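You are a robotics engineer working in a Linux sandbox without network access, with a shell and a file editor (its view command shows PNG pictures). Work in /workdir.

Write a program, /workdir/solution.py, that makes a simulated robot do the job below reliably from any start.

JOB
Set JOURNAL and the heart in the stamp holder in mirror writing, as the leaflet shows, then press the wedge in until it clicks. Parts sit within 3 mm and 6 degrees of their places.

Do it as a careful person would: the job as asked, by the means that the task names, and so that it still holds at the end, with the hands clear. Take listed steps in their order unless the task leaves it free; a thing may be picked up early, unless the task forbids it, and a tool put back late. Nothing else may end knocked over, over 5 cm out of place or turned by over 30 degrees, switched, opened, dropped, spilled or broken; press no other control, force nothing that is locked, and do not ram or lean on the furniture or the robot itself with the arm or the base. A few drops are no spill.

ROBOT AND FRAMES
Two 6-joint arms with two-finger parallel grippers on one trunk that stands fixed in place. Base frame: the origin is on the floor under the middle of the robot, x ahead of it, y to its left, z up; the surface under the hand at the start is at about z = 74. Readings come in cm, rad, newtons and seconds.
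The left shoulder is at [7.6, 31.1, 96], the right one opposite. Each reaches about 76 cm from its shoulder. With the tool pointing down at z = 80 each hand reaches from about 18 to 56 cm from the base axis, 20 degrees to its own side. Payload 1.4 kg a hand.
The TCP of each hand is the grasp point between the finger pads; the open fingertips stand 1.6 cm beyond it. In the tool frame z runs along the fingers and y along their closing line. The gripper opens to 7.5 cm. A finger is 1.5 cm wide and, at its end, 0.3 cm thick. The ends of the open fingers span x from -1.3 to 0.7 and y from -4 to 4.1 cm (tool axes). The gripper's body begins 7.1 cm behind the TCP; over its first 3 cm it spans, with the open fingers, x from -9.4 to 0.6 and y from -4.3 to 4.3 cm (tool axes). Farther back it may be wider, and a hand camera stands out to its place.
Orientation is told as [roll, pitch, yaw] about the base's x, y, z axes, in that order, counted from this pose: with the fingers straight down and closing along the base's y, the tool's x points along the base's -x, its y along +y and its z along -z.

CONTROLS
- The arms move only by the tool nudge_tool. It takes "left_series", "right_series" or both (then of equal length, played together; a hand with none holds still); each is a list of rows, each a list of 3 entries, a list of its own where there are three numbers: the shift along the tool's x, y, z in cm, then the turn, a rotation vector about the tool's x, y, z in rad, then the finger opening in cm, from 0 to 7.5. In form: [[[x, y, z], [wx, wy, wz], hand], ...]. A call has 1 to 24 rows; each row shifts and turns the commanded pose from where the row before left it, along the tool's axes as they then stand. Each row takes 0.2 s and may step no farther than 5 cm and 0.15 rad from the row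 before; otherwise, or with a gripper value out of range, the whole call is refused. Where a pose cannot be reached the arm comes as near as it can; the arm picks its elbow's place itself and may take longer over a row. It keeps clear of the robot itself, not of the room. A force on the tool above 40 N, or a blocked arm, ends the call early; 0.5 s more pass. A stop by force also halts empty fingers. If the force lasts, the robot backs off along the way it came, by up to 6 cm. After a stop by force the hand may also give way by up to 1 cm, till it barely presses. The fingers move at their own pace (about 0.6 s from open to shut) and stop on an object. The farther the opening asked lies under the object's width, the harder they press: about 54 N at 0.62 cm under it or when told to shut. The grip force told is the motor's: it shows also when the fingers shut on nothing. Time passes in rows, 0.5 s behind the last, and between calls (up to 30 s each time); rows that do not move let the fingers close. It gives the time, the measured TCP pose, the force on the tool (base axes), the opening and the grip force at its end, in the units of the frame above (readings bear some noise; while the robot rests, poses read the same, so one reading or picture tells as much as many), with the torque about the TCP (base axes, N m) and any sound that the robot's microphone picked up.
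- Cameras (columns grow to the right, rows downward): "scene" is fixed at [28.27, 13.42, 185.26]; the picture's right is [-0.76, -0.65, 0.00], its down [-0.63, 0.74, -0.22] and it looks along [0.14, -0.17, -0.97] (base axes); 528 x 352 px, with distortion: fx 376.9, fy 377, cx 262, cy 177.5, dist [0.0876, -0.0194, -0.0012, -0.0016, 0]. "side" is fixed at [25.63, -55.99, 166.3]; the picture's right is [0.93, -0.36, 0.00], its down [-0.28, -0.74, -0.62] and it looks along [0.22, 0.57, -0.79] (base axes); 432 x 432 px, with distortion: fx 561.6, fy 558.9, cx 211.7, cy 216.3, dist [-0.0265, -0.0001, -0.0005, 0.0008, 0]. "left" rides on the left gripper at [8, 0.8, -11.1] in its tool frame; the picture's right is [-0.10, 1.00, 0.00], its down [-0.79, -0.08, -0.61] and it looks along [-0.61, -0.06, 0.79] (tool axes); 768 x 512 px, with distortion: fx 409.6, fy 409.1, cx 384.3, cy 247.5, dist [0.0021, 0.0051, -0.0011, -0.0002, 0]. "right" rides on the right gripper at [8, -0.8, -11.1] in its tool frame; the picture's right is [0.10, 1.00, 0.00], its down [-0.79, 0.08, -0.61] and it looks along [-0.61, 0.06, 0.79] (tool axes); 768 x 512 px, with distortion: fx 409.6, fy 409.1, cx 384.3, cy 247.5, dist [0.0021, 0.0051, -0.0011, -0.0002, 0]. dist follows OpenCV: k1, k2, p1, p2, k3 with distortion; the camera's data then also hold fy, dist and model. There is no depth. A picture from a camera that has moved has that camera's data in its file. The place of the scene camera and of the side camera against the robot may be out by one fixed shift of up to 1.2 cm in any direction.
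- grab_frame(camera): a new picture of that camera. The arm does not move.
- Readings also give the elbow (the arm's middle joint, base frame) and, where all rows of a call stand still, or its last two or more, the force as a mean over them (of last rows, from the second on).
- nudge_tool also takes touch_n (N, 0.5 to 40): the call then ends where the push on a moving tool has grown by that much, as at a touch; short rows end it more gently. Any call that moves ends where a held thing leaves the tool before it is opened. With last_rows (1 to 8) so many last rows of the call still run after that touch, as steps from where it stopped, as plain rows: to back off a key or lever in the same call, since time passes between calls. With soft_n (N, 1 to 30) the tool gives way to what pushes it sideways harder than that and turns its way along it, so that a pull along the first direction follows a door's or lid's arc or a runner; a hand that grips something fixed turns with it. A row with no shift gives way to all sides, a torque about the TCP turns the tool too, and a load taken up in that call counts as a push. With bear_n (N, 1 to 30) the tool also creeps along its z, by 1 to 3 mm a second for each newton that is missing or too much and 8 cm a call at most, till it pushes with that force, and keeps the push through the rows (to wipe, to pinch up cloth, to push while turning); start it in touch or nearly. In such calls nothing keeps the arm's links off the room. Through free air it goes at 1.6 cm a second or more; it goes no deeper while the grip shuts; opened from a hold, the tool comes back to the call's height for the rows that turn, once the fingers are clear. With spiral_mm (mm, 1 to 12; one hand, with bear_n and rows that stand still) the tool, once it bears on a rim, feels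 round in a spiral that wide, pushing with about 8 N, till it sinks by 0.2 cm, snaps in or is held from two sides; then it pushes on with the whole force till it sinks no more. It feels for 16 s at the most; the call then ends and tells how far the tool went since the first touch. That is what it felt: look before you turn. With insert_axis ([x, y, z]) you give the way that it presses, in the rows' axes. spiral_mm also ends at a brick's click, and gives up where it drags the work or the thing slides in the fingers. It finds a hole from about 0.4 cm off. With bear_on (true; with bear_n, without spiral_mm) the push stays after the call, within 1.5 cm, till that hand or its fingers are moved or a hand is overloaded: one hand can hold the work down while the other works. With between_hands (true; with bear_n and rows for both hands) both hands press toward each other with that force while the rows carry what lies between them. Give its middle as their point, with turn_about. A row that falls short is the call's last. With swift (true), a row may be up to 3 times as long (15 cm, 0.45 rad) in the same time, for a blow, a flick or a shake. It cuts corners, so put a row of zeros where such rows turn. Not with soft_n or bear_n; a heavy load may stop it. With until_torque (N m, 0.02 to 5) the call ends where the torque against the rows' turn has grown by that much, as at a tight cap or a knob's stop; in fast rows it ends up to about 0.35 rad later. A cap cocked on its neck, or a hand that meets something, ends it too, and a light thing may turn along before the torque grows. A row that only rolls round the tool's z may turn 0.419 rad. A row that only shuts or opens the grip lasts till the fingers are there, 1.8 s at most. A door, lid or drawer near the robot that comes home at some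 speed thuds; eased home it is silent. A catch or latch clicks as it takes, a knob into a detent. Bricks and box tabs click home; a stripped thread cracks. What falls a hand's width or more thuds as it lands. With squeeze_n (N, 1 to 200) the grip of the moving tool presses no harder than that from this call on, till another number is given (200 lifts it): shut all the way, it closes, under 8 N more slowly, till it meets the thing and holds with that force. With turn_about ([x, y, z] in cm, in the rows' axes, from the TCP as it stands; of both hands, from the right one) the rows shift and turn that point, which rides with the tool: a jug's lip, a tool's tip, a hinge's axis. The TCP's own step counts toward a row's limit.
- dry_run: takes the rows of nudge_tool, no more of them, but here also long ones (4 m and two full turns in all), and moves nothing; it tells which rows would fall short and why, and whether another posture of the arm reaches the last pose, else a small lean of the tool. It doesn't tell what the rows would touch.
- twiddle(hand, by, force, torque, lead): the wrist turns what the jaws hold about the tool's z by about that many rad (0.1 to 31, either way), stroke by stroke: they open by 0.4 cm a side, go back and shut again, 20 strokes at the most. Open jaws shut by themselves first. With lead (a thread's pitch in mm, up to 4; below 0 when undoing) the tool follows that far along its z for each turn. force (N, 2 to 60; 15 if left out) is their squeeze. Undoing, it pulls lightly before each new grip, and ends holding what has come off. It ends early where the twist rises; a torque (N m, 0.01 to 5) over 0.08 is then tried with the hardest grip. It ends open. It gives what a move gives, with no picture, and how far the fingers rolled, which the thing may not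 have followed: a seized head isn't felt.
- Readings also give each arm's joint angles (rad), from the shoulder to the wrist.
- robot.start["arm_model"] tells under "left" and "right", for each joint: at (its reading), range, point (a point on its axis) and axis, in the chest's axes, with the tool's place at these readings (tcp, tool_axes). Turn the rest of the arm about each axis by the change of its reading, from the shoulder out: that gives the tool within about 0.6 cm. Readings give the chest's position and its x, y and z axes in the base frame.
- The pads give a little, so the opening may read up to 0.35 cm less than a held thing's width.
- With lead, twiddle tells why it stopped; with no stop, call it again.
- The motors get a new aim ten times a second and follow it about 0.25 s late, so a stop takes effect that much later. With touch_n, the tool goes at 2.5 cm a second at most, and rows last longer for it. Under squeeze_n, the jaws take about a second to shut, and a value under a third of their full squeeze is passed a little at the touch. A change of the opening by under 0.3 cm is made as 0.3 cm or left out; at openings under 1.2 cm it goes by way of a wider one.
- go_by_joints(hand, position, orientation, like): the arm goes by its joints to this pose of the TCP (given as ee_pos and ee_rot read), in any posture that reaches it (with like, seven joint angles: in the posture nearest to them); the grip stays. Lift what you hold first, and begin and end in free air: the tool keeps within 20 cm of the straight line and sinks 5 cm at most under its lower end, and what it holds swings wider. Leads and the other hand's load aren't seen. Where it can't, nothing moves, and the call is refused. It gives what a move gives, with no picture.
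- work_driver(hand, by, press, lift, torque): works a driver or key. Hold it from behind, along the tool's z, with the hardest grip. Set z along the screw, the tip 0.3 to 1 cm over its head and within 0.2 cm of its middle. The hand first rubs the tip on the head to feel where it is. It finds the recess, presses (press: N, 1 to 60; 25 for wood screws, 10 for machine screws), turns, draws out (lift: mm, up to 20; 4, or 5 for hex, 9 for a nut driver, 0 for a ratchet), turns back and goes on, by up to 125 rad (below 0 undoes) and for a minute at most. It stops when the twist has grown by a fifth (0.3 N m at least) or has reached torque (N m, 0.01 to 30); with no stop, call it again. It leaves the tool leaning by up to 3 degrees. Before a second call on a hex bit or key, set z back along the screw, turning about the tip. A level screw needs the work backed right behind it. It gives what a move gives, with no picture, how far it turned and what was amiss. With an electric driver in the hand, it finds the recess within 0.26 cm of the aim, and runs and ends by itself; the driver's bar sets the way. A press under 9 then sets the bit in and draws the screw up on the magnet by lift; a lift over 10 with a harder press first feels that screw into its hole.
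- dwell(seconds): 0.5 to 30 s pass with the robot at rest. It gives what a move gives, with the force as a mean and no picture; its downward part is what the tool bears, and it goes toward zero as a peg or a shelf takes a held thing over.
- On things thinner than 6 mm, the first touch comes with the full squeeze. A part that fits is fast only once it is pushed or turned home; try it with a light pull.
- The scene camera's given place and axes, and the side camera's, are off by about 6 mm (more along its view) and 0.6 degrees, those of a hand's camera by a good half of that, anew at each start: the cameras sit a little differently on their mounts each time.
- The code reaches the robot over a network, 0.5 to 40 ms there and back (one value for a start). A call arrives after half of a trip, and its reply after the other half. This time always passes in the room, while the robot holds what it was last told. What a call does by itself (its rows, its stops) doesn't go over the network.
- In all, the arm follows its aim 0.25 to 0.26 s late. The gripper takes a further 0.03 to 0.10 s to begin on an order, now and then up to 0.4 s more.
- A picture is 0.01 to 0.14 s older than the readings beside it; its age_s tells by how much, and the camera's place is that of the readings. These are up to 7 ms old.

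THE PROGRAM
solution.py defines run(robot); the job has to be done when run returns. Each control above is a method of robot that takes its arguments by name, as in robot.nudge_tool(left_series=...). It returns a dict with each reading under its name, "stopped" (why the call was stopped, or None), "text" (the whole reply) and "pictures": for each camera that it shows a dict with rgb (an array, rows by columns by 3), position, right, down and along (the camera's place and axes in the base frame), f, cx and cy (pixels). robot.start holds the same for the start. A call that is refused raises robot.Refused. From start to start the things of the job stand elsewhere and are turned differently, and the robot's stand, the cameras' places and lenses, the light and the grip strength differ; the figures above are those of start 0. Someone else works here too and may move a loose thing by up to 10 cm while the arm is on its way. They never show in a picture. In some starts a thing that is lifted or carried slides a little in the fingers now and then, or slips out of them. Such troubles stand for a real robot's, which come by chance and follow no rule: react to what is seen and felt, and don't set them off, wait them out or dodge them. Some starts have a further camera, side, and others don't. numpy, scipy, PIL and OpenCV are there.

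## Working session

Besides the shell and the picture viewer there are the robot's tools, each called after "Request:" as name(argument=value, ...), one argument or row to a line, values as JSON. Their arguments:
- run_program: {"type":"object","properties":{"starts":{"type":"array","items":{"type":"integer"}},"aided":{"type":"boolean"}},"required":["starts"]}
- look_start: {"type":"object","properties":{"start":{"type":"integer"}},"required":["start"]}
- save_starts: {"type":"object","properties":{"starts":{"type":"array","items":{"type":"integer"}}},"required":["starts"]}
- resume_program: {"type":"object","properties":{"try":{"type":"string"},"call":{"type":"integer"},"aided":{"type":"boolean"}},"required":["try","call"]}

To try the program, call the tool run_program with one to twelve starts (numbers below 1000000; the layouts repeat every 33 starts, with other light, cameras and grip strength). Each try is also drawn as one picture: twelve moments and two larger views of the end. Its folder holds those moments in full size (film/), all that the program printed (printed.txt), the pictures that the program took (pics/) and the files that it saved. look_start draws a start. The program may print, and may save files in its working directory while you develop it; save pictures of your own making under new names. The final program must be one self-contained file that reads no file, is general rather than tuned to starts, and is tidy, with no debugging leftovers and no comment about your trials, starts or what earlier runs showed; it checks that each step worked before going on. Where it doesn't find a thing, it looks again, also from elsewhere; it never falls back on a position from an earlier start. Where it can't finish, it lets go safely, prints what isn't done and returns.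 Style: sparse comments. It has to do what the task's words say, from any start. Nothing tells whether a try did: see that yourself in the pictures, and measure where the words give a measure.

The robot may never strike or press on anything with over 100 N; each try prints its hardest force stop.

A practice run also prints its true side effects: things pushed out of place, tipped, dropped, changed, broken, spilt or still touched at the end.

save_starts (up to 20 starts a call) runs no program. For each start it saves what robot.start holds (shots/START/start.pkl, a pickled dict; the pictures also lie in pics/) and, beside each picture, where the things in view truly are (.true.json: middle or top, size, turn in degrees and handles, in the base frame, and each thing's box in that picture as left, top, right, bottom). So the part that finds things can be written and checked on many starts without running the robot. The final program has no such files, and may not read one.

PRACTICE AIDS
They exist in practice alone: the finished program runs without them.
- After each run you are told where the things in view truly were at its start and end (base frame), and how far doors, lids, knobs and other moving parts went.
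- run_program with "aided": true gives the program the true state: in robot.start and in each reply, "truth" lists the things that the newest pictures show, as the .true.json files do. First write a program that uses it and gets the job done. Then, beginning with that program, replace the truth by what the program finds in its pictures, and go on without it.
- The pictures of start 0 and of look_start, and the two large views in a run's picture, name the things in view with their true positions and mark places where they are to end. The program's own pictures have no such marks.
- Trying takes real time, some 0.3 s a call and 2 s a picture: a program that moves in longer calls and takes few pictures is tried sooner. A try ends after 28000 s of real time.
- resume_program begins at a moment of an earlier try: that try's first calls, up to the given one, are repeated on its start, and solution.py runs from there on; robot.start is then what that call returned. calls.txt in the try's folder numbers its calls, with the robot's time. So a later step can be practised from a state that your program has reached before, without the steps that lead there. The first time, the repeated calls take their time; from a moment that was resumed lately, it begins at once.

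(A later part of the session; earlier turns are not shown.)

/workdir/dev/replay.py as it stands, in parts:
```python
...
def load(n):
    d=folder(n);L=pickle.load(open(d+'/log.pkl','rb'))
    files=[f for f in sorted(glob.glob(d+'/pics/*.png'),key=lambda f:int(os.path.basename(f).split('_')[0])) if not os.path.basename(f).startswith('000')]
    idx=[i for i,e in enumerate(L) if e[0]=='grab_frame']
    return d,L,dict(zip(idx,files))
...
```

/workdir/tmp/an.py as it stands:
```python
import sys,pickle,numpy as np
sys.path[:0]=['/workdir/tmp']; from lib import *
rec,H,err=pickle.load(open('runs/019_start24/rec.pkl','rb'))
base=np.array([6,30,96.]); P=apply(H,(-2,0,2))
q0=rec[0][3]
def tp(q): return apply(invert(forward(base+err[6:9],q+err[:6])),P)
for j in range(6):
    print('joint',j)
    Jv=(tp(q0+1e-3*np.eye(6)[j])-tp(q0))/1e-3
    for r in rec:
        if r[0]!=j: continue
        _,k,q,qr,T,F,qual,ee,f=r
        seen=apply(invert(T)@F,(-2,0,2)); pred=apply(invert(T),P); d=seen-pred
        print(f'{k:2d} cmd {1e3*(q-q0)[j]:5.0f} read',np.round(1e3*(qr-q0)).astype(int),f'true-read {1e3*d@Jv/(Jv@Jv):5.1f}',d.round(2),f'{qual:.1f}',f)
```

```bash
cd /workdir && cat src/p3.py
```

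```text
class Arm:
    """One arm. 'Read' poses are the motors'; true poses have the estimated errors added."""
    DOUBT = np.array([0.02, 0.02, 0.025, 0.04, 0.04, 0.04, 1.0, 1.0, 1.0])
    WOBBLE = np.array([0.05, 0.05, 0.05, 0.003, 0.003, 0.003])
    PLAY = np.array([5.0, 8.5, 5.0, 5.0, 4.0, 3.8]) / 1000
    BACKLASH = 0.0025
    STIFFNESS = np.array([80, 80, 80, 10, 10, 10]) * 100.0

    def __init__(self, robot, side):
        self.robot, self.side = robot, side
        self.sign = 1 if side == 'left' else -1
        self.base = np.array([6.0, 30.0 * self.sign, 96.0])
        self.errors, self.play = np.zeros(15), self.PLAY
        self.held = self.grip = self.release = None
        self.parked = self.calibrated = self.carries = self.clicked = False
        self.swing = 0.0
        self.note(robot.start)
        self.command, self.order = self.read, min(7.5, self.opening)
        picture = Picture(robot.start['pictures'][side])
        self.tint, self.mount = picture.tint, invert(self.read) @ picture.pose
        self.calibrate(picture)

    def note(self, reply):
        self.reply, sign = reply, self.sign
        swing, shoulder, _, elbow, wrist, side, roll = reply[self.side + '_joint angles']
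        self.read = forward(self.base, [-sign * swing, shoulder, elbow, wrist,
                                        sign * (side - np.pi / 2), -sign * roll])
        self.read[:3, 3] += 0.75 * (reply[self.side + '_ee_pos'] - self.read[:3, 3])
        self.joints = backward(self.base, self.read)
        self.swing += np.clip(0, *(self.joints[0] - self.swing + np.array([-1, 1]) * self.BACKLASH))
        self.joints[0] = self.swing
        self.opening = reply[self.side + '_opening']
        self.clicked |= bool(re.search('heard:.*(snap|click)', reply['text']))
        if 'heard' in reply['text']: dbg('HEARD', re.findall('heard.*', reply['text']))  #D

    def calibrate(self, picture):
        """Finds how the camera sits from the outlines of the fingers."""
        edges = []
        for side in (-1, 1):
            line = (FINGER + (0, self.opening / 2, 0)) * (1, side, 1)
            edges += [(a, b)[::side] for a, b in zip(line, line[1:])]
        edges = apply(invert(self.mount), edges)
        picture.pose = np.eye(4)
        fit = Fit(picture, np.eye(4), variances(0.4, 0.4, 0.4, 0.004, 0.004, 0.004))
        bright = picture.rgb.sum(2) / np.float32(1.7)
        for reach in (22, 14, 8, 4, 3, 2, 2):
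            fit.step(bright, *sample(apply(fit.pose, edges), 0.25), reach)
        self.calibrated = fit.quality > 0.7
        if self.calibrated:
            self.mount = self.mount @ invert(fit.pose)

    def pose(self, errors=None):
        errors = self.errors if errors is None else errors
        T = forward(self.base + errors[6:9], self.joints + errors[:6] + droop(self.joints))
        return T @ frame(errors[9:12], errors[12:])

    def solve(self, T):
        T = T @ invert(frame(self.errors[9:12], self.errors[12:]))
        joints = backward(self.base + self.errors[6:9], T) - self.errors[:6]
        return joints - droop(joints)

    def leeway(self, T):
        """The least room, at a true pose, of a joint to its limit or the camera to the trunk."""
        joints = self.solve(T)
        x, y, _ = apply(T, (11.1, 0, -11.6))
        trunk = np.hypot(x, max(0, abs(y) - 10)) - TRUNK
        return min((joints - LOW).min(), (HIGH - joints).min(), trunk / 10)

    def lowest(self, T):
        points = [BULK] + [(FINGER + (0, self.opening / 2, 0)) * (1, side, 1) for side in (-1, 1)]
        if self.held:
            points.append(apply(invert(self.grip), self.held.corners))
        return apply(T, np.vstack(points))[:, 2].min()

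    def picture(self):
        data = self.robot.grab_frame(camera=self.side)['pictures'][self.side]
        picture = Picture(data, self.tint)
        if not self.calibrated and not self.held:
            self.calibrate(picture)
        self.mask(picture)
        return picture

    def mask(self, picture):
        picture.pose = self.mount
        heel = [[0.65, 0, -1.05], [-3, 0.1, -1.05]]
        root = [[x, y, -6] for x in (0.65, -6) for y in (0.1, 2.5)]
        for part in (np.r_[FINGER[1:6], heel], np.r_[FINGER[[0, 5, 6]], heel, root]):
            for side in (-1, 1):
                picture.cover((part + (0, self.opening / 2, 0)) * (1, side, 1), 3)
        picture.cover(np.array([[0.7, y, z] for y in (-7, 7) for z in (-5.7, -9)]))
        picture.pose = self.pose() @ self.mount

    def send(self, path, **options):
        """Runs through read poses; tells whether the arm got to the end."""
        self.parked = False
        rows = []
        for goal in path:
            start, way = self.command, offset(goal, self.command)
            count = int(max(np.linalg.norm(way[:3]) / 4.5, np.linalg.norm(way[3:]) / 0.14)) + 1
            for k in range(1, count + 1):
                target = displaced(start, way * k / count)
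                row = invert(self.command) @ target
                rows.append([row[:3, 3].tolist(), rotvec(row).tolist(), float(self.order)])
                self.command = self.command @ frame(*rows[-1][:2])
        for first in range(0, len(rows), 24):
            self.note(self.robot.nudge_tool(**{self.side + '_series': rows[first:first + 24]},
                                            **options))
            if self.reply['stopped'] or 'out of reach' in self.reply['text']:
                dbg('STOP', self.reply['stopped'], self.reply['text'][:300])
                self.command = self.read
                return False
        return True

    def follow(self, poses, free=True, **options):
        """Runs through true poses, each joint told ahead by what its friction holds it back."""
        joints = [self.joints] + [np.clip(self.solve(T), LOW - 0.03, HIGH + 0.03) for T in poses]
        ways = [np.clip((q - joints[max(0, k - 4)]) / 0.002, -1, 1) for k, q in enumerate(joints)]
        path = [forward(self.base, q + self.play * way) for q, way in zip(joints[1:], ways[1:])]
        self.swing = next((q[0] for q in joints[::-1] if abs(q[0] - joints[-1][0]) > 0.008),
                          self.swing)
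        if not self.send(path, **options):
            return False
        if free:
            short = joints[-1] - self.joints
            small = np.clip(short, -0.005, 0.005)
            told = backward(self.base, self.command)
            self.command = forward(self.base, told - 0.9 * short + 0.55 * small)
            play = self.play + 0.08 * ways[-1] * small
            self.play = np.clip(play, 0.3 * self.PLAY, 2.5 * self.PLAY)
        return True

    def line(self, T, pace=1.0, free=True, **options):
        """Goes straight to a true pose, by about pace cm a row and slower at the end."""
        start = self.pose()
        way = offset(T, start)
        count = int(np.linalg.norm(way[:3]) / pace) + 1
        parts = list((np.arange(count) + 1) / count)
        if count > 1:
            parts.insert(-1, 1 - 0.3 / count)
        return self.follow([displaced(start, way * part) for part in parts], free, **options)

    def settle(self, T, within, tries=5):
        """Corrects until the tool is that near T along its axes, asking less each time."""
        for k in range(tries + 1):
            if (np.abs((invert(T) @ self.pose())[:3, 3]) < np.multiply(within, 1 + 0.3 * k)).all():
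                return True
            if k == tries or not self.line(T):
                return False

    def bear(self, T, way, forces):
        """Presses that way with the fingertips at a true pose, with each force in turn."""
        joints = self.solve(T)
        tips = np.array([apply(forward(self.base, joints + 1e-3 * e), (0, 0, TIP))
                         for e in np.eye(7, 6)])
        give = (tips[:6] - tips[6]) @ way / 1e-3 / self.STIFFNESS
        path = [forward(self.base, joints + force * give) for force in forces]
        reached = self.send(path)
        if not self.reply['stopped']:
            self.command = path[-1]
        return reached

    def lifted(self, T):
        T = raised(T, max(0.0, SAFE - self.lowest(T)))
        inward = np.append(self.base[:2] - T[:2, 3], 0)
        for _ in range(30):
            if self.solve(T)[2] > LOW[2]:
                break
            T = displaced(T, 0.4 * inward / np.linalg.norm(inward))
        return T

    def travel(self, T):
        """Goes to a true pose over everything that stands on the table."""
        for _ in range(3):
            start, over = self.lifted(self.pose()), self.lifted(T)
            path = []
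            if start[2, 3] - self.pose()[2, 3] > 0.5:
                way = offset(start, self.pose())
                path = [displaced(self.pose(), way * k) for k in (0.3, 0.65, 1, 1)]
            a, b = self.solve(start), self.solve(over)
            way = offset(over, start)
            count = int(max(np.linalg.norm(way[:3]) / 3, np.abs(b - a).max() / 0.1)) + 2
            for k in range(1, count + 1):
                joints = a + (b - a) * k / count + self.errors[:6]
                path.append(self.lifted(forward(self.base + self.errors[6:9], joints)))
            way = offset(T, over)
            path += [displaced(over, way * k) for k in (0, 0.4, 0.75, 1) if way[2] < -0.3 or k == 1]
            held = self.held
            if self.follow(path) and np.abs(offset(T, self.pose())[:3]).max() < 1.5:
                return True
            if held and not self.holds():
                return False
        return False

    def fingers(self, opening):
        self.order = opening
        self.send([self.command])
        for _ in range(3):
            if opening == 0 or abs(self.opening - opening) < 0.35:
                break
            self.send([self.command])

    def holds(self):
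        return self.order == 0 and self.opening > 0.5

    def park(self):
        if not self.parked:
            self.parked = self.travel(frame((24, 48 * self.sign, 92)) @ DOWN)


class Belief:
    """Kalman filter over the errors of both arms and the poses of the resting things."""
    LOOSE = variances(20, 20, 0.03, 0.003, 0.003, 1.0)

    def __init__(self, arms, things):
        self.arms, self.things = arms, things
        self.slot = {arm: np.arange(15) + 15 * k for k, arm in enumerate(arms)}
        self.slot.update({thing: np.arange(6) + 30 + 6 * k for k, thing in enumerate(things)})
        self.cover = np.eye(30 + 6 * len(things))
        self.posture = {arm: arm.joints for arm in arms}
        for arm in arms:
            self.reset(self.slot[arm], variances(*arm.DOUBT, *arm.WOBBLE))

    def reset(self, slot, cover):
        self.cover[slot] = self.cover[:, slot] = 0
        self.cover[np.ix_(slot, slot)] = cover

    def loosen(self, thing, pose):
        thing.pose = pose
        self.reset(self.slot[thing], self.LOOSE)

    def nudge(self, thing):
        """Allows for a thing having been pushed a little."""
        slot = self.slot[thing]
        self.cover[slot, slot] += np.square([0.4, 0.4, 0, 0, 0, 0.04])

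    def age(self, arm):
        """Lets the arm's errors wander, the more the farther it has moved."""
        slot = self.slot[arm]
        moved, self.posture[arm] = arm.joints - self.posture[arm], arm.joints
        arm.errors[9:] = 0
        self.reset(slot[9:], variances(*arm.WOBBLE))
        self.cover[slot[:9], slot[:9]] += (0.012 * arm.DOUBT) ** 2
        self.cover[slot[:6], slot[:6]] += (0.003 * moved) ** 2

    @staticmethod
    def slopes(arm, errors):
        """How the tool shifts (at the base's origin) and turns with each error."""
        back = invert(arm.pose(errors))
        return np.array([offset(arm.pose(errors + 1e-3 * e) @ back, np.eye(4)) / 1e-3
                         for e in np.eye(15)]).T

    @staticmethod
    def at(slopes, place):
        return np.vstack([slopes[:3] + np.cross(slopes[3:].T, place).T, slopes[3:]])

    def doubt(self, arm, slopes, place):
        """Covariance of a resting thing's pose as this arm's camera would see it."""
        A = self.at(slopes, place)
        return (A @ self.cover[np.ix_(self.slot[arm], self.slot[arm])] @ A.T
                + variances(1, 1, 0.25, 0.01, 0.01, 0.2))

    def vagueness(self, thing, arm):
        """How ill the thing's place on the table is known from this arm's tool, in cm."""
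        H = np.zeros((6, len(self.cover)))
        H[:, self.slot[arm]] = self.at(self.slopes(arm, arm.errors), thing.pose[:3, 3])
        H[:, self.slot[thing]] = -np.eye(6)
        return np.sqrt(np.trace((H @ self.cover @ H.T)[:2, :2]))

    def update(self, arm, sightings):
        """Takes (thing, pose in the tool frame, covariance, pose if it has been moved).

        Returns the things whose sightings were credible.
        """
        def terms(thing, seen, slopes, change):
            T = arm.pose(arm.errors + change[self.slot[arm]]) @ seen
            H = np.zeros((6, len(change)))
            H[:, self.slot[arm]] = self.at(slopes, T[:3, 3])
            H[:, self.slot[thing]] = -np.eye(6)
            return offset(T, displaced(thing.pose, change[self.slot[thing]])), H

        def surprise(thing, seen, noise):
            gap, H = terms(thing, seen, slopes, change)
            return gap @ np.linalg.solve(H @ self.cover @ H.T + noise, gap)

        change = np.zeros(len(self.cover))
        slopes = self.slopes(arm, arm.errors)
        for thing, seen, noise, resting in sightings:
            if (thing.pose is None or abs(thing.pose[2, 3] - resting[2, 3]) > 0.25
                    or surprise(thing, seen, noise) > 25):
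                self.loosen(thing, resting)
        for _ in range(2):
            taken = [sighting[:3] for sighting in sightings if surprise(*sighting[:3]) < 30]
            if 2 * len(taken) >= len(sightings):
                break
            dbg('   SURPRISE', [(s[0].name, round(surprise(*s[:3]))) for s in sightings])
            self.cover[self.slot[arm][:9], self.slot[arm][:9]] += (0.3 * arm.DOUBT) ** 2
        if not taken:
            return []
        noise = np.zeros((6 * len(taken),) * 2)
        for k, sighting in enumerate(taken):
            noise[6 * k:6 * k + 6, 6 * k:6 * k + 6] = sighting[2]
        for _ in range(3):
            slopes = self.slopes(arm, arm.errors + change[self.slot[arm]])
            gaps, H = map(np.concatenate, zip(*[terms(thing, seen, slopes, change)
                                                for thing, seen, _ in taken]))
            gain = np.linalg.solve(H @ self.cover @ H.T + noise, H @ self.cover).T
            change = gain @ (H @ change - gaps)
        keep = np.eye(len(change)) - gain @ H
        self.cover = keep @ self.cover @ keep.T + gain @ noise @ gain.T
        for each in self.arms:
            each.errors = each.errors + change[self.slot[each]]
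        for thing in self.things:
            if thing.pose is not None:
                thing.pose = displaced(thing.pose, change[self.slot[thing]])
        return [sighting[0] for sighting in taken]
```

```bash
cd /workdir && python dev/sn.py 1 2 044_start158:63 044_start158:104 044_start158:106 044_start158:108 044_start158:120 044_start158:129; cat dev/sn.py
```

```text
63   like 0.88 -0.03 0.87
63   hand J 0.64 25 [-0.04 -0.   -0.01  0.   -0.02 -0.  ]
63    holder 0.83 210 ends 40 42 True 71.54 57.51
63  look left ho0.8  w [-0.   -0.    0.02]
104   like 0.91 0.00 0.91
104   hand O 0.59 34 [-0.02  0.02 -0.    0.   -0.01 -0.  ]
104    holder 0.73 174 ends 6 6 True 63.12 68.78
104  look left ho0.7  w [-0. -0.  0.]
106   like 0.74 -0.03 0.74
106   hand O 0.59 34 [-0. -0. -0.  0. -0. -0.]
106    holder 0.81 214 ends 10 10 True 64.87 68.59
106  look left ho0.8  w [0.   0.01 0.01]
108   like 0.89 0.00 0.89
108   hand O 0.65 34 [ 0.01 -0.01  0.    0.    0.   -0.  ]
108    holder 0.85 155 ends 7 8 True 60.49 65.34
108  look left ho0.8  w [-0.    0.    0.01]
120   like 0.88 -0.03 0.86
120   hand O 0.77 35 [ 0.01 -0.    0.    0.    0.   -0.  ]
120    holder 0.83 153 ends 8 8 True 60.88 64.83
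120  look left ho0.8  w [-0.  0.  0.]
129    holder 0.69 273 ends 26 26 True 59.41 62.23
129  look left ho0.7 O1.0 U0.9  w [-0.01  0.    0.  ]
"""python dev/sn.py RUN idx[:x0,y0,x1,y1],... zoom cols : redo recorded looks from their snapshots with the current lib"""
import sys; sys.path[:0]=['/workdir/dev','/workdir/tmp']
from replay import *
import lib,copy
def opened(run):
    F=Fake(run); F.snap=pickle.load(open(F.d+'/snap.pkl','rb')); F.job=lib.Job(F); return F
def redo(F,i):
    job,snap=F.job,F.snap[i]
    job.scene.clock,job.scene.belief.cover=snap['clock'],snap['cover'].astype(float)
    job.scene.wedged=snap.get('wedged',False)
    for n,d in snap['things'].items(): vars(job.things[n]).update(copy.deepcopy(d))
    for arm,d in zip(job.arms,snap['arms']): arm.swing=d['joints'][0]; arm.carries=True; vars(arm).update(copy.deepcopy(d)); arm.held=job.things.get(d['held'])
    arm=job.arms[snap['side']=='right']; F.i=i-1; del lib._OUT[:]
    return arm,lib._look0(job.scene,arm)
if __name__=='__main__':
    z=float(sys.argv[1]); n=int(sys.argv[2]); ims=[]; Fs={}
    for a in sys.argv[3:]:
        r,i,*c=a.split(':'); F=Fs[r]=Fs.get(r) or opened(r); arm,p=redo(F,int(i))
        print('\n'.join(i+l[3:] for l in lib._OUT))
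        items=[(t,t.pose) for t in F.job.things.values() if t.pose is not None and t is not arm.held]
        if arm.held: items.append((arm.held,arm.pose()@lib.invert(arm.grip)))
        crop=[int(v) for v in c[0].split(',')] if c else (ims and crop or [0,0,768,512])
        im=overlay(lib,p,items,z=z); x0,y0,x1,y1=crop; im=im[int(y0*z):,int(x0*z):][:int((y1-y0)*z),:int((x1-x0)*z)].copy()
        cv2.putText(im,r+':'+i,(4,14),0,.5,(0,255,255)); ims.append(im)
    while len(ims)%n: ims.append(ims[0]*0)
    cv2.imwrite('/workdir/tmp/a.png',np.vstack([np.hstack(ims[i:i+n]) for i in range(0,len(ims),n)]))
```

View /workdir/tmp/a.png

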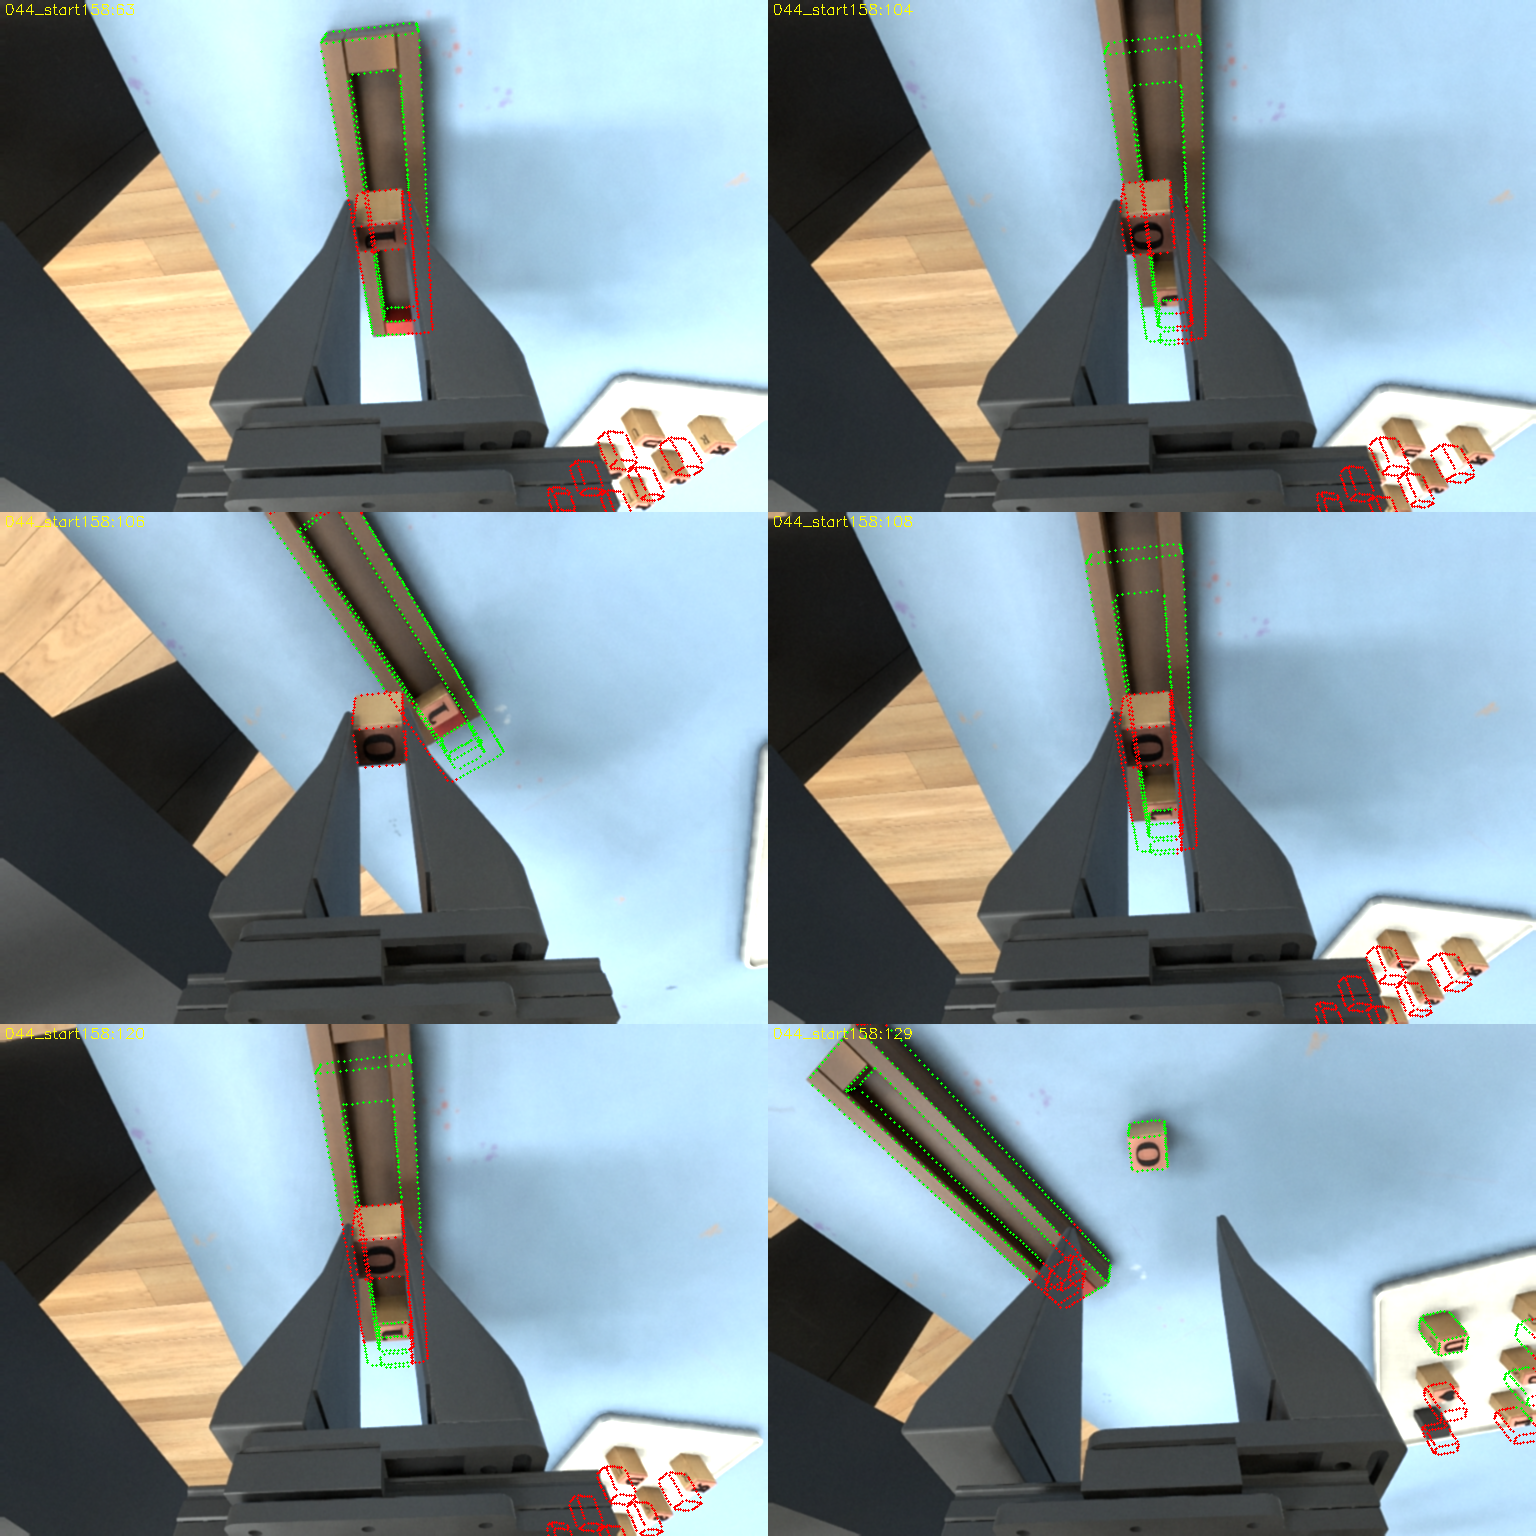

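```bash
cd /workdir && cat > tmp/t158.py <<'E'
import pickle,sys,numpy as np
sys.path[:0]=['/workdir/dev','/workdir/tmp']
np.set_printoptions(precision=2,suppress=True,linewidth=200)
d='runs/'+sys.argv[1]
log=pickle.load(open(d+'/log.pkl','rb')); snap=pickle.load(open(d+'/snap.pkl','rb'))
print(type(log),len(log), list(snap)[:50])
for i,(n,a,r) in enumerate(log):
    if n=='grab_frame' or i==0:
        t={x['name']:x for x in r.get('truth',[])} if isinstance(r.get('truth'),list) else {}
        h=[x for k,x in t.items() if 'holder' in k]
        s=snap.get(i) or {}
        e=''
        if s:
            p=s['things']['holder']['pose']
            e=f"est {None if p is None else p[:3,3]} L {s['arms'][0]['errors'][:9]} R {s['arms'][1]['errors'][:9]}"
        print(i,a.get('camera'),[ (np.array(x['centre']),x['yaw']) for x in h],e)
E
python tmp/t158.py 044_start158; cat runs/044_start158/printed.txt | tail -30
```

```text
<class 'list'> 131 [5, 7, 9, 12, 14, 16, 20, 22, 28, 30, 35, 38, 40, 42, 46, 49, 55, 57, 61, 63, 67, 76, 79, 81, 86, 88, 93, 96, 98, 102, 104, 106, 108, 110, 112, 114, 116, 118, 120, 122, 124, 129]
0 None [(array([55.5, -4. , 75. ]), 82.0)] 
3 scene [(array([55.5, -4. , 75. ]), 82.0)] 
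5 left [(array([55.5, -4. , 75. ]), 82.0)] est None L [0. 0. 0. 0. 0. 0. 0. 0. 0.] R [0. 0. 0. 0. 0. 0. 0. 0. 0.]
7 left [(array([55.5, -4. , 75. ]), 82.0)] est None L [-0.    0.    0.01  0.04  0.01 -0.    0.02 -0.01  0.25] R [0. 0. 0. 0. 0. 0. 0. 0. 0.]
9 left [(array([55.5, -4. , 75. ]), 82.0)] est None L [ 0.01  0.01 -0.    0.03  0.02  0.04  0.01 -0.02  0.44] R [0. 0. 0. 0. 0. 0. 0. 0. 0.]
12 right [(array([55.5, -4. , 75. ]), 82.0)] est None L [ 0.01  0.01  0.    0.04  0.02  0.05  0.02 -0.01  0.29] R [0. 0. 0. 0. 0. 0. 0. 0. 0.]
14 right [(array([55.5, -4. , 75. ]), 82.0)] est None L [ 0.01  0.01  0.    0.04  0.02  0.05  0.02 -0.01  0.29] R [-0.   -0.   -0.   -0.01  0.03 -0.   -0.01 -0.01 -0.11]
16 right [(array([55.5, -4. , 75. ]), 82.0)] est None L [ 0.01  0.01  0.    0.04  0.02  0.05  0.02 -0.01  0.29] R [-0.01  0.01 -0.02 -0.03  0.03  0.02 -0.02 -0.01  0.26]
18 scene [(array([55.5, -4. , 75. ]), 82.0)] 
20 right [(array([55.5, -4. , 75. ]), 82.0)] est None L [ 0.01  0.01  0.    0.04  0.02  0.05  0.02 -0.01  0.29] R [-0.01  0.01 -0.01 -0.04  0.03  0.04 -0.03 -0.01  0.41]
22 right [(array([55.5, -4. , 75. ]), 82.0)] est [56.23 -3.64 73.99] L [ 0.01  0.01  0.    0.04  0.02  0.05  0.02 -0.01  0.29] R [-0.01  0.01 -0.01 -0.02  0.03  0.02 -0.02 -0.01  0.35]
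28 right [(array([55.4, -4. , 75.1]), 82.0)] est [56.36 -3.55 73.99] L [ 0.01  0.01  0.    0.04  0.02  0.05  0.02 -0.01  0.29] R [-0.01  0.01 -0.01 -0.03  0.03  0.01 -0.02 -0.01  0.42]
30 right [(array([32. ,  1.1, 76.9]), 44.0)] est [56.36 -3.55 73.99] L [ 0.01  0.01  0.    0.04  0.02  0.05  0.02 -0.01  0.29] R [-0.01  0.01 -0.01 -0.03  0.03  0.01 -0.02 -0.01  0.42]
35 right [(array([32. ,  1.3, 75. ]), 44.0)] est [32.83  1.82 74.  ] L [ 0.01  0.01  0.    0.04  0.02  0.05  0.02 -0.01  0.29] R [-0.01  0.01 -0.01 -0.03  0.03  0.01 -0.02 -0.01  0.42]
38 left [(array([31.3, -4.8, 75. ]), 45.0)] est [32.93  1.97 74.  ] L [ 0.01  0.01  0.    0.04  0.02  0.05  0.02 -0.01  0.29] R [-0.01  0.   -0.02 -0.03  0.03  0.01 -0.03 -0.01  0.03]
40 left [(array([31. , -7.4, 75. ]), 45.0)] est [31.74  0.31 74.01] L [0.01 0.01 0.   0.04 0.02 0.06 0.79 1.72 0.1 ] R [-0.    0.   -0.01 -0.03  0.03  0.   -0.79 -1.76  0.15]
42 left [(array([31. , -7.4, 75. ]), 45.0)] est [31.43 -5.23 73.99] L [0.01 0.01 0.01 0.04 0.02 0.06 0.79 1.72 0.33] R [-0.    0.   -0.01 -0.03  0.03  0.   -0.79 -1.75  0.15]
46 left [(array([31. , -7.4, 75.1]), 45.0)] est [31.09 -5.36 74.  ] L [0.01 0.02 0.   0.03 0.02 0.05 0.74 1.78 0.49] R [-0.    0.   -0.01 -0.03  0.03  0.   -0.74 -1.81  0.14]
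49 left [(array([30.5, -2. , 76.9]), -92.0)] est [31.09 -5.36 74.  ] L [0.01 0.02 0.   0.03 0.02 0.05 0.74 1.78 0.49] R [-0.    0.   -0.01 -0.03  0.03  0.   -0.74 -1.81  0.14]
55 left [(array([30.7, -2.2, 75. ]), -92.0)] est [30.45 -0.2  74.  ] L [0.01 0.02 0.   0.03 0.02 0.05 0.74 1.78 0.49] R [-0.    0.   -0.01 -0.03  0.03  0.   -0.74 -1.81  0.14]
57 left [(array([30.7, -2.2, 75. ]), -92.0)] est [30.57 -0.17 74.01] L [0.01 0.02 0.   0.03 0.02 0.05 0.73 1.79 0.53] R [-0.    0.   -0.01 -0.03  0.03  0.   -0.73 -1.82  0.14]
61 left [(array([30.7, -2.2, 75. ]), -92.0)] est [30.72 -0.16 74.01] L [0.01 0.02 0.   0.04 0.02 0.06 0.76 1.7  0.42] R [-0.    0.   -0.01 -0.03  0.03  0.   -0.77 -1.73  0.14]
63 left [(array([30.7, -2.2, 75. ]), -92.0)] est [30.75 -0.12 74.02] L [0.02 0.02 0.01 0.03 0.02 0.06 0.79 1.65 0.48] R [-0.    0.   -0.01 -0.03  0.03  0.   -0.8  -1.68  0.14]
67 left [(array([30.7, -2.2, 75. ]), -92.0)] est [30.82 -0.04 74.02] L [0.02 0.02 0.01 0.04 0.02 0.06 0.81 1.63 0.4 ] R [-0.    0.   -0.01 -0.03  0.03  0.01 -0.81 -1.65  0.14]
76 left [(array([30.7, -2.7, 75. ]), -91.0)] est [30.88  0.01 74.03] L [0.02 0.02 0.01 0.03 0.02 0.07 0.83 1.52 0.55] R [-0.    0.   -0.01 -0.03  0.03  0.01 -0.83 -1.55  0.13]
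79 right [(array([30.7, -2.7, 75. ]), -91.0)] est [30.9   0.   74.03] L [0.02 0.02 0.01 0.03 0.02 0.07 0.83 1.52 0.58] R [-0.    0.   -0.01 -0.03  0.03  0.01 -0.83 -1.55  0.13]
81 right [(array([30.7, -2.7, 75. ]), -91.0)] est [30.3  -3.73 74.03] L [0.01 0.02 0.01 0.03 0.02 0.07 0.85 1.66 0.6 ] R [ 0.    0.   -0.01 -0.03  0.03  0.02 -0.85 -1.69  0.16]
86 right [(array([30.7, -2.7, 75.1]), -91.0)] est [30.2  -3.65 74.03] L [0.01 0.02 0.01 0.03 0.02 0.07 0.76 1.7  0.6 ] R [ 0.01  0.    0.   -0.04  0.03  0.03 -0.76 -1.73  0.35]
88 right [(array([31. ,  0.8, 77.1]), -91.0)] est [30.2  -3.65 74.03] L [0.01 0.02 0.01 0.03 0.02 0.07 0.76 1.7  0.6 ] R [ 0.01  0.    0.   -0.04  0.03  0.03 -0.76 -1.73  0.35]
93 right [(array([31. ,  0.8, 75. ]), -91.0)] est [30.47  0.04 74.  ] L [0.01 0.02 0.01 0.03 0.02 0.07 0.76 1.7  0.6 ] R [ 0.01  0.    0.   -0.04  0.03  0.03 -0.76 -1.73  0.35]
96 left [(array([31. ,  0.8, 75. ]), -91.0)] est [30.43 -0.04 74.  ] L [0.01 0.02 0.01 0.03 0.02 0.07 0.77 1.7  0.6 ] R [ 0.01  0.    0.   -0.04  0.02  0.04 -0.76 -1.74  0.37]
98 left [(array([31. ,  0.8, 75. ]), -91.0)] est [30.44 -0.05 74.  ] L [0.01 0.02 0.01 0.03 0.02 0.07 0.76 1.71 0.63] R [ 0.01  0.    0.   -0.04  0.02  0.04 -0.76 -1.74  0.37]
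102 left [(array([31. ,  0.8, 75. ]), -91.0)] est [30.44 -0.05 74.  ] L [0.01 0.02 0.01 0.03 0.02 0.07 0.76 1.72 0.64] R [ 0.01  0.    0.   -0.04  0.02  0.04 -0.75 -1.75  0.37]
104 left [(array([31. ,  0.8, 75. ]), -91.0)] est [30.45 -0.07 74.  ] L [0.01 0.02 0.01 0.03 0.03 0.07 0.75 1.74 0.61] R [ 0.01  0.    0.   -0.04  0.02  0.04 -0.74 -1.77  0.37]
106 left [(array([31. ,  0.8, 75. ]), -91.0)] est [30.78  0.   74.  ] L [0.01 0.02 0.01 0.03 0.02 0.07 0.7  1.73 0.59] R [ 0.01  0.    0.01 -0.04  0.02  0.03 -0.7  -1.75  0.4 ]
108 left [(array([31. ,  0.8, 75. ]), -91.0)] est [30.77  0.06 74.01] L [0.01 0.02 0.01 0.03 0.03 0.07 0.7  1.71 0.59] R [ 0.01  0.    0.01 -0.04  0.02  0.03 -0.69 -1.74  0.41]
110 left [(array([31. ,  0.8, 75. ]), -91.0)] est [30.69  0.16 74.01] L [0.01 0.02 0.01 0.03 0.03 0.07 0.7  1.71 0.57] R [ 0.01  0.    0.01 -0.04  0.02  0.03 -0.69 -1.74  0.41]
112 left [(array([31. ,  0.8, 75. ]), -91.0)] est [30.7   0.24 74.01] L [0.01 0.02 0.01 0.03 0.03 0.07 0.69 1.72 0.57] R [ 0.01  0.    0.01 -0.04  0.02  0.03 -0.68 -1.75  0.41]
114 left [(array([31. ,  0.8, 75. ]), -91.0)] est [30.68  0.37 74.01] L [0.01 0.02 0.01 0.03 0.03 0.07 0.69 1.72 0.56] R [ 0.01  0.    0.01 -0.04  0.02  0.03 -0.68 -1.75  0.42]
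116 left [(array([31. ,  0.8, 75. ]), -91.0)] est [30.69  0.48 74.01] L [0.01 0.02 0.01 0.03 0.03 0.07 0.68 1.72 0.57] R [ 0.01  0.    0.01 -0.04  0.02  0.03 -0.67 -1.75  0.42]
118 left [(array([31. ,  0.8, 75. ]), -91.0)] est [30.61  0.64 74.01] L [0.01 0.02 0.01 0.03 0.03 0.07 0.69 1.72 0.57] R [ 0.01  0.    0.01 -0.04  0.02  0.03 -0.67 -1.75  0.42]
120 left [(array([31. ,  0.8, 75. ]), -91.0)] est [30.65  0.73 74.02] L [0.01 0.02 0.01 0.03 0.03 0.07 0.68 1.73 0.57] R [ 0.01  0.    0.01 -0.04  0.02  0.03 -0.67 -1.76  0.43]
122 left [(array([31. ,  0.8, 75. ]), -91.0)] est [30.62  0.89 74.02] L [0.   0.02 0.01 0.03 0.03 0.07 0.68 1.73 0.57] R [ 0.01  0.    0.01 -0.04  0.02  0.03 -0.67 -1.76  0.43]
124 left [(array([31. ,  0.8, 75. ]), -91.0)] est [30.64  1.01 74.02] L [0.   0.03 0.01 0.03 0.03 0.06 0.68 1.74 0.57] R [ 0.01  0.    0.01 -0.04  0.02  0.03 -0.67 -1.77  0.43]
129 left [(array([31. ,  0.8, 75. ]), -91.0)] est [30.63  1.12 74.02] L [0.   0.03 0.   0.03 0.03 0.06 0.68 1.74 0.58] R [ 0.01  0.    0.01 -0.04  0.02  0.03 -0.67 -1.77  0.43]
stopped: the O does not go into the slot
not done: set the O, set the U, set the R, set the N, set the A, set the L, set the heart, set the wedge, press the wedge in
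calls 131 real 199
```

```bash
cd /workdir && cat > tmp/t2.py <<'E'
import pickle,sys,glob,numpy as np
sys.path[:0]=['/workdir/dev','/workdir/tmp']
np.set_printoptions(precision=2,suppress=True,linewidth=200)
rows=[]
for f in sorted(glob.glob('runs/0[34]*/snap.pkl')):
    try: s=pickle.load(open(f,'rb'))
    except Exception as e: continue
    if len(s)<60: continue
    k=max(s); L,R=[a['errors'] for a in s[k]['arms']]
    rows.append(np.r_[L[6:9]-R[6:9],L[:6],R[:6]])
    if np.abs(rows[-1][:2]).max()>0.9: print(f,rows[-1][:3])
rows=np.array(rows); print(len(rows)); print('mean',rows.mean(0)); print('sd',rows.std(0)); print('mad',1.48*np.median(np.abs(rows-np.median(rows,0)),0))
E
python tmp/t2.py; python dev/an.py 044; python dev/rel.py 044 | tail -15
```

```text
runs/030_start85/snap.pkl [-1.11  0.4   0.54]
runs/030_start87/snap.pkl [-1.22  0.27  0.68]
runs/030_start88/snap.pkl [-1.63  0.25  0.08]
runs/030_start91/snap.pkl [-1.36 -0.27 -0.35]
runs/033_start86/snap.pkl [1.18 0.64 0.06]
runs/033_start89/snap.pkl [1.2  0.01 0.31]
runs/033_start92/snap.pkl [ 1.26  0.05 -0.11]
runs/033_start93/snap.pkl [ 1.95  0.13 -0.17]
runs/033_start95/snap.pkl [-1.76  0.12  0.52]
runs/034_start100/snap.pkl [ 0.98  0.08 -0.07]
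runs/034_start103/snap.pkl [-1.61  0.24  0.44]
runs/034_start106/snap.pkl [-1.28  0.27  0.56]
runs/034_start94/snap.pkl [ 1.66  0.12 -0.05]
runs/035_start109/snap.pkl [ 1.75  0.44 -0.16]
runs/035_start110/snap.pkl [ 3.03  0.   -1.2 ]
runs/035_start111/snap.pkl [1.06 0.6  0.12]
runs/035_start112/snap.pkl [-1.56  1.1   0.75]
runs/035_start118/snap.pkl [-1.21  0.19  0.41]
runs/035_start119/snap.pkl [ 1.    0.47 -0.21]
runs/035_start120/snap.pkl [-1.08  0.7   0.3 ]
runs/035_start121/snap.pkl [-1.65  0.4   0.43]
runs/036_start118/snap.pkl [-1.33  0.42  0.65]
runs/036_start122/snap.pkl [1.26 0.15 0.15]
runs/036_start124/snap.pkl [-1.3  -0.22  0.14]
runs/036_start125/snap.pkl [1.23 0.24 0.27]
runs/036_start126/snap.pkl [ 1.97  0.25 -0.09]
runs/036_start94/snap.pkl [1.67 0.05 0.19]
runs/039_start145/snap.pkl [-1.47  1.23  0.89]
runs/043_start125/snap.pkl [1.   0.21 0.2 ]
runs/043_start145/snap.pkl [-1.41  1.17  0.81]
runs/043_start153/snap.pkl [-1.17  0.53  0.16]
runs/043_start155/snap.pkl [ 1.21 -0.01 -0.07]
runs/044_start157/snap.pkl [-1.34 -0.18  0.18]
runs/044_start159/snap.pkl [ 2.11  0.34 -0.09]
runs/044_start160/snap.pkl [ 1.76 -0.06 -0.08]
runs/044_start161/snap.pkl [-1.88  0.28  0.67]
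runs/044_start162/snap.pkl [ 1.03 -0.12  0.04]
72
mean [ 0.06  0.18  0.15 -0.    0.01 -0.    0.01  0.01  0.01  0.    0.01  0.    0.01 -0.01  0.01]
sd [1.14 0.35 0.33 0.01 0.01 0.01 0.03 0.02 0.03 0.01 0.01 0.01 0.04 0.02 0.03]
mad [1.48 0.33 0.26 0.01 0.01 0.01 0.04 0.02 0.04 0.01 0.   0.01 0.05 0.03 0.03]
044_start81 15 picks 12 N 19:find holder 78:find J 329:press
044_start156 16 picks 20 N 84:find J 113:find O 183:low1.60 R 331:low1.60 wedge 344:press
044_start157 14 picks 24 N 23:repick holder 25:repick holder 89:find J 179:find N 206:find A 282:press
044_start158 8 picks 0 N 18:find holder 38:notred 38:repick holder 40:repick holder 76:find J 96:repick O 104:find holder 108:reinsert O 108:find holder 112:reinsert O 112:find holder 116:reinsert O 116:find holder 120:reinsert O 120:find holder
044_start159 11 picks 24 N 30:find holder 68:find J 95:find O 171:find N 235:low1.60 heart 271:press
044_start160 11 picks 24 N 29:down0.36 33:notred 33:find holder 76:find J 102:find O 167:low1.60 N 168:low1.60 N 272:press
044_start161 12 picks 20 N 58:find J 71:repick O 73:repick O 97:find O 139:low1.60 R 266:low1.60 wedge 281:press
044_start162 14 picks 16 N 106:find O 118:repick U 120:repick U 241:low1.60 heart 242:low1.60 heart 280:press
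044_start163 12 picks 28 N 18:find holder 86:find J 113:find O 200:find N 299:press
044_start164 15 picks 16 N 18:find holder 60:find J 85:find O 182:find N 324:press
044_start165 13 picks 24 N 91:find J 206:find N 212:find A 320:press
81
target [1. 1. 1. 1. 1. 1. 1. 1. 1.]
est [0.04 0.05 0.07 0.12 0.16 0.22 0.35 0.44 0.54]
true [-0.08 -0.08 -0.07 -0.03  0.    0.04  0.1   0.21  0.27]
tips [1.21 1.21 1.28 1.36 1.43 1.5  1.62 1.71 1.75]
at [-0.13 -0.12 -0.09 -0.04  0.01  0.05  0.1   0.14  0.17]
shut [-0.21 -0.19 -0.14 -0.02  0.05  0.1   0.19  0.21  0.22]
('044_start163', 'J', 'right') [ 1.    0.14  0.2   1.75 -0.12 -0.13 -0.44]
('044_start158', 'J', 'left') [ 1.    0.54  0.1   1.62 -0.09 -0.12 -0.57]
('044_start164', 'J', 'left') [ 1.    0.4   0.06  1.44 -0.03  0.05 -0.61]
('044_start159', 'J', 'left') [ 1.    0.35  0.05  1.57  0.03 -0.   -0.52]
('044_start161', 'J', 'left') [ 1.    0.24  0.02  1.49  0.04  0.03 -0.61]
('044_start162', 'J', 'left') [ 1.    0.17 -0.01  1.59 -0.13 -0.21 -0.71]
('044_start160', 'J', 'left') [ 1.    0.16 -0.01  1.35  0.08  0.1  -0.77]
('044_start81', 'J', 'right') [ 1.    0.12 -0.01  1.47 -0.04 -0.04  0.01]
```

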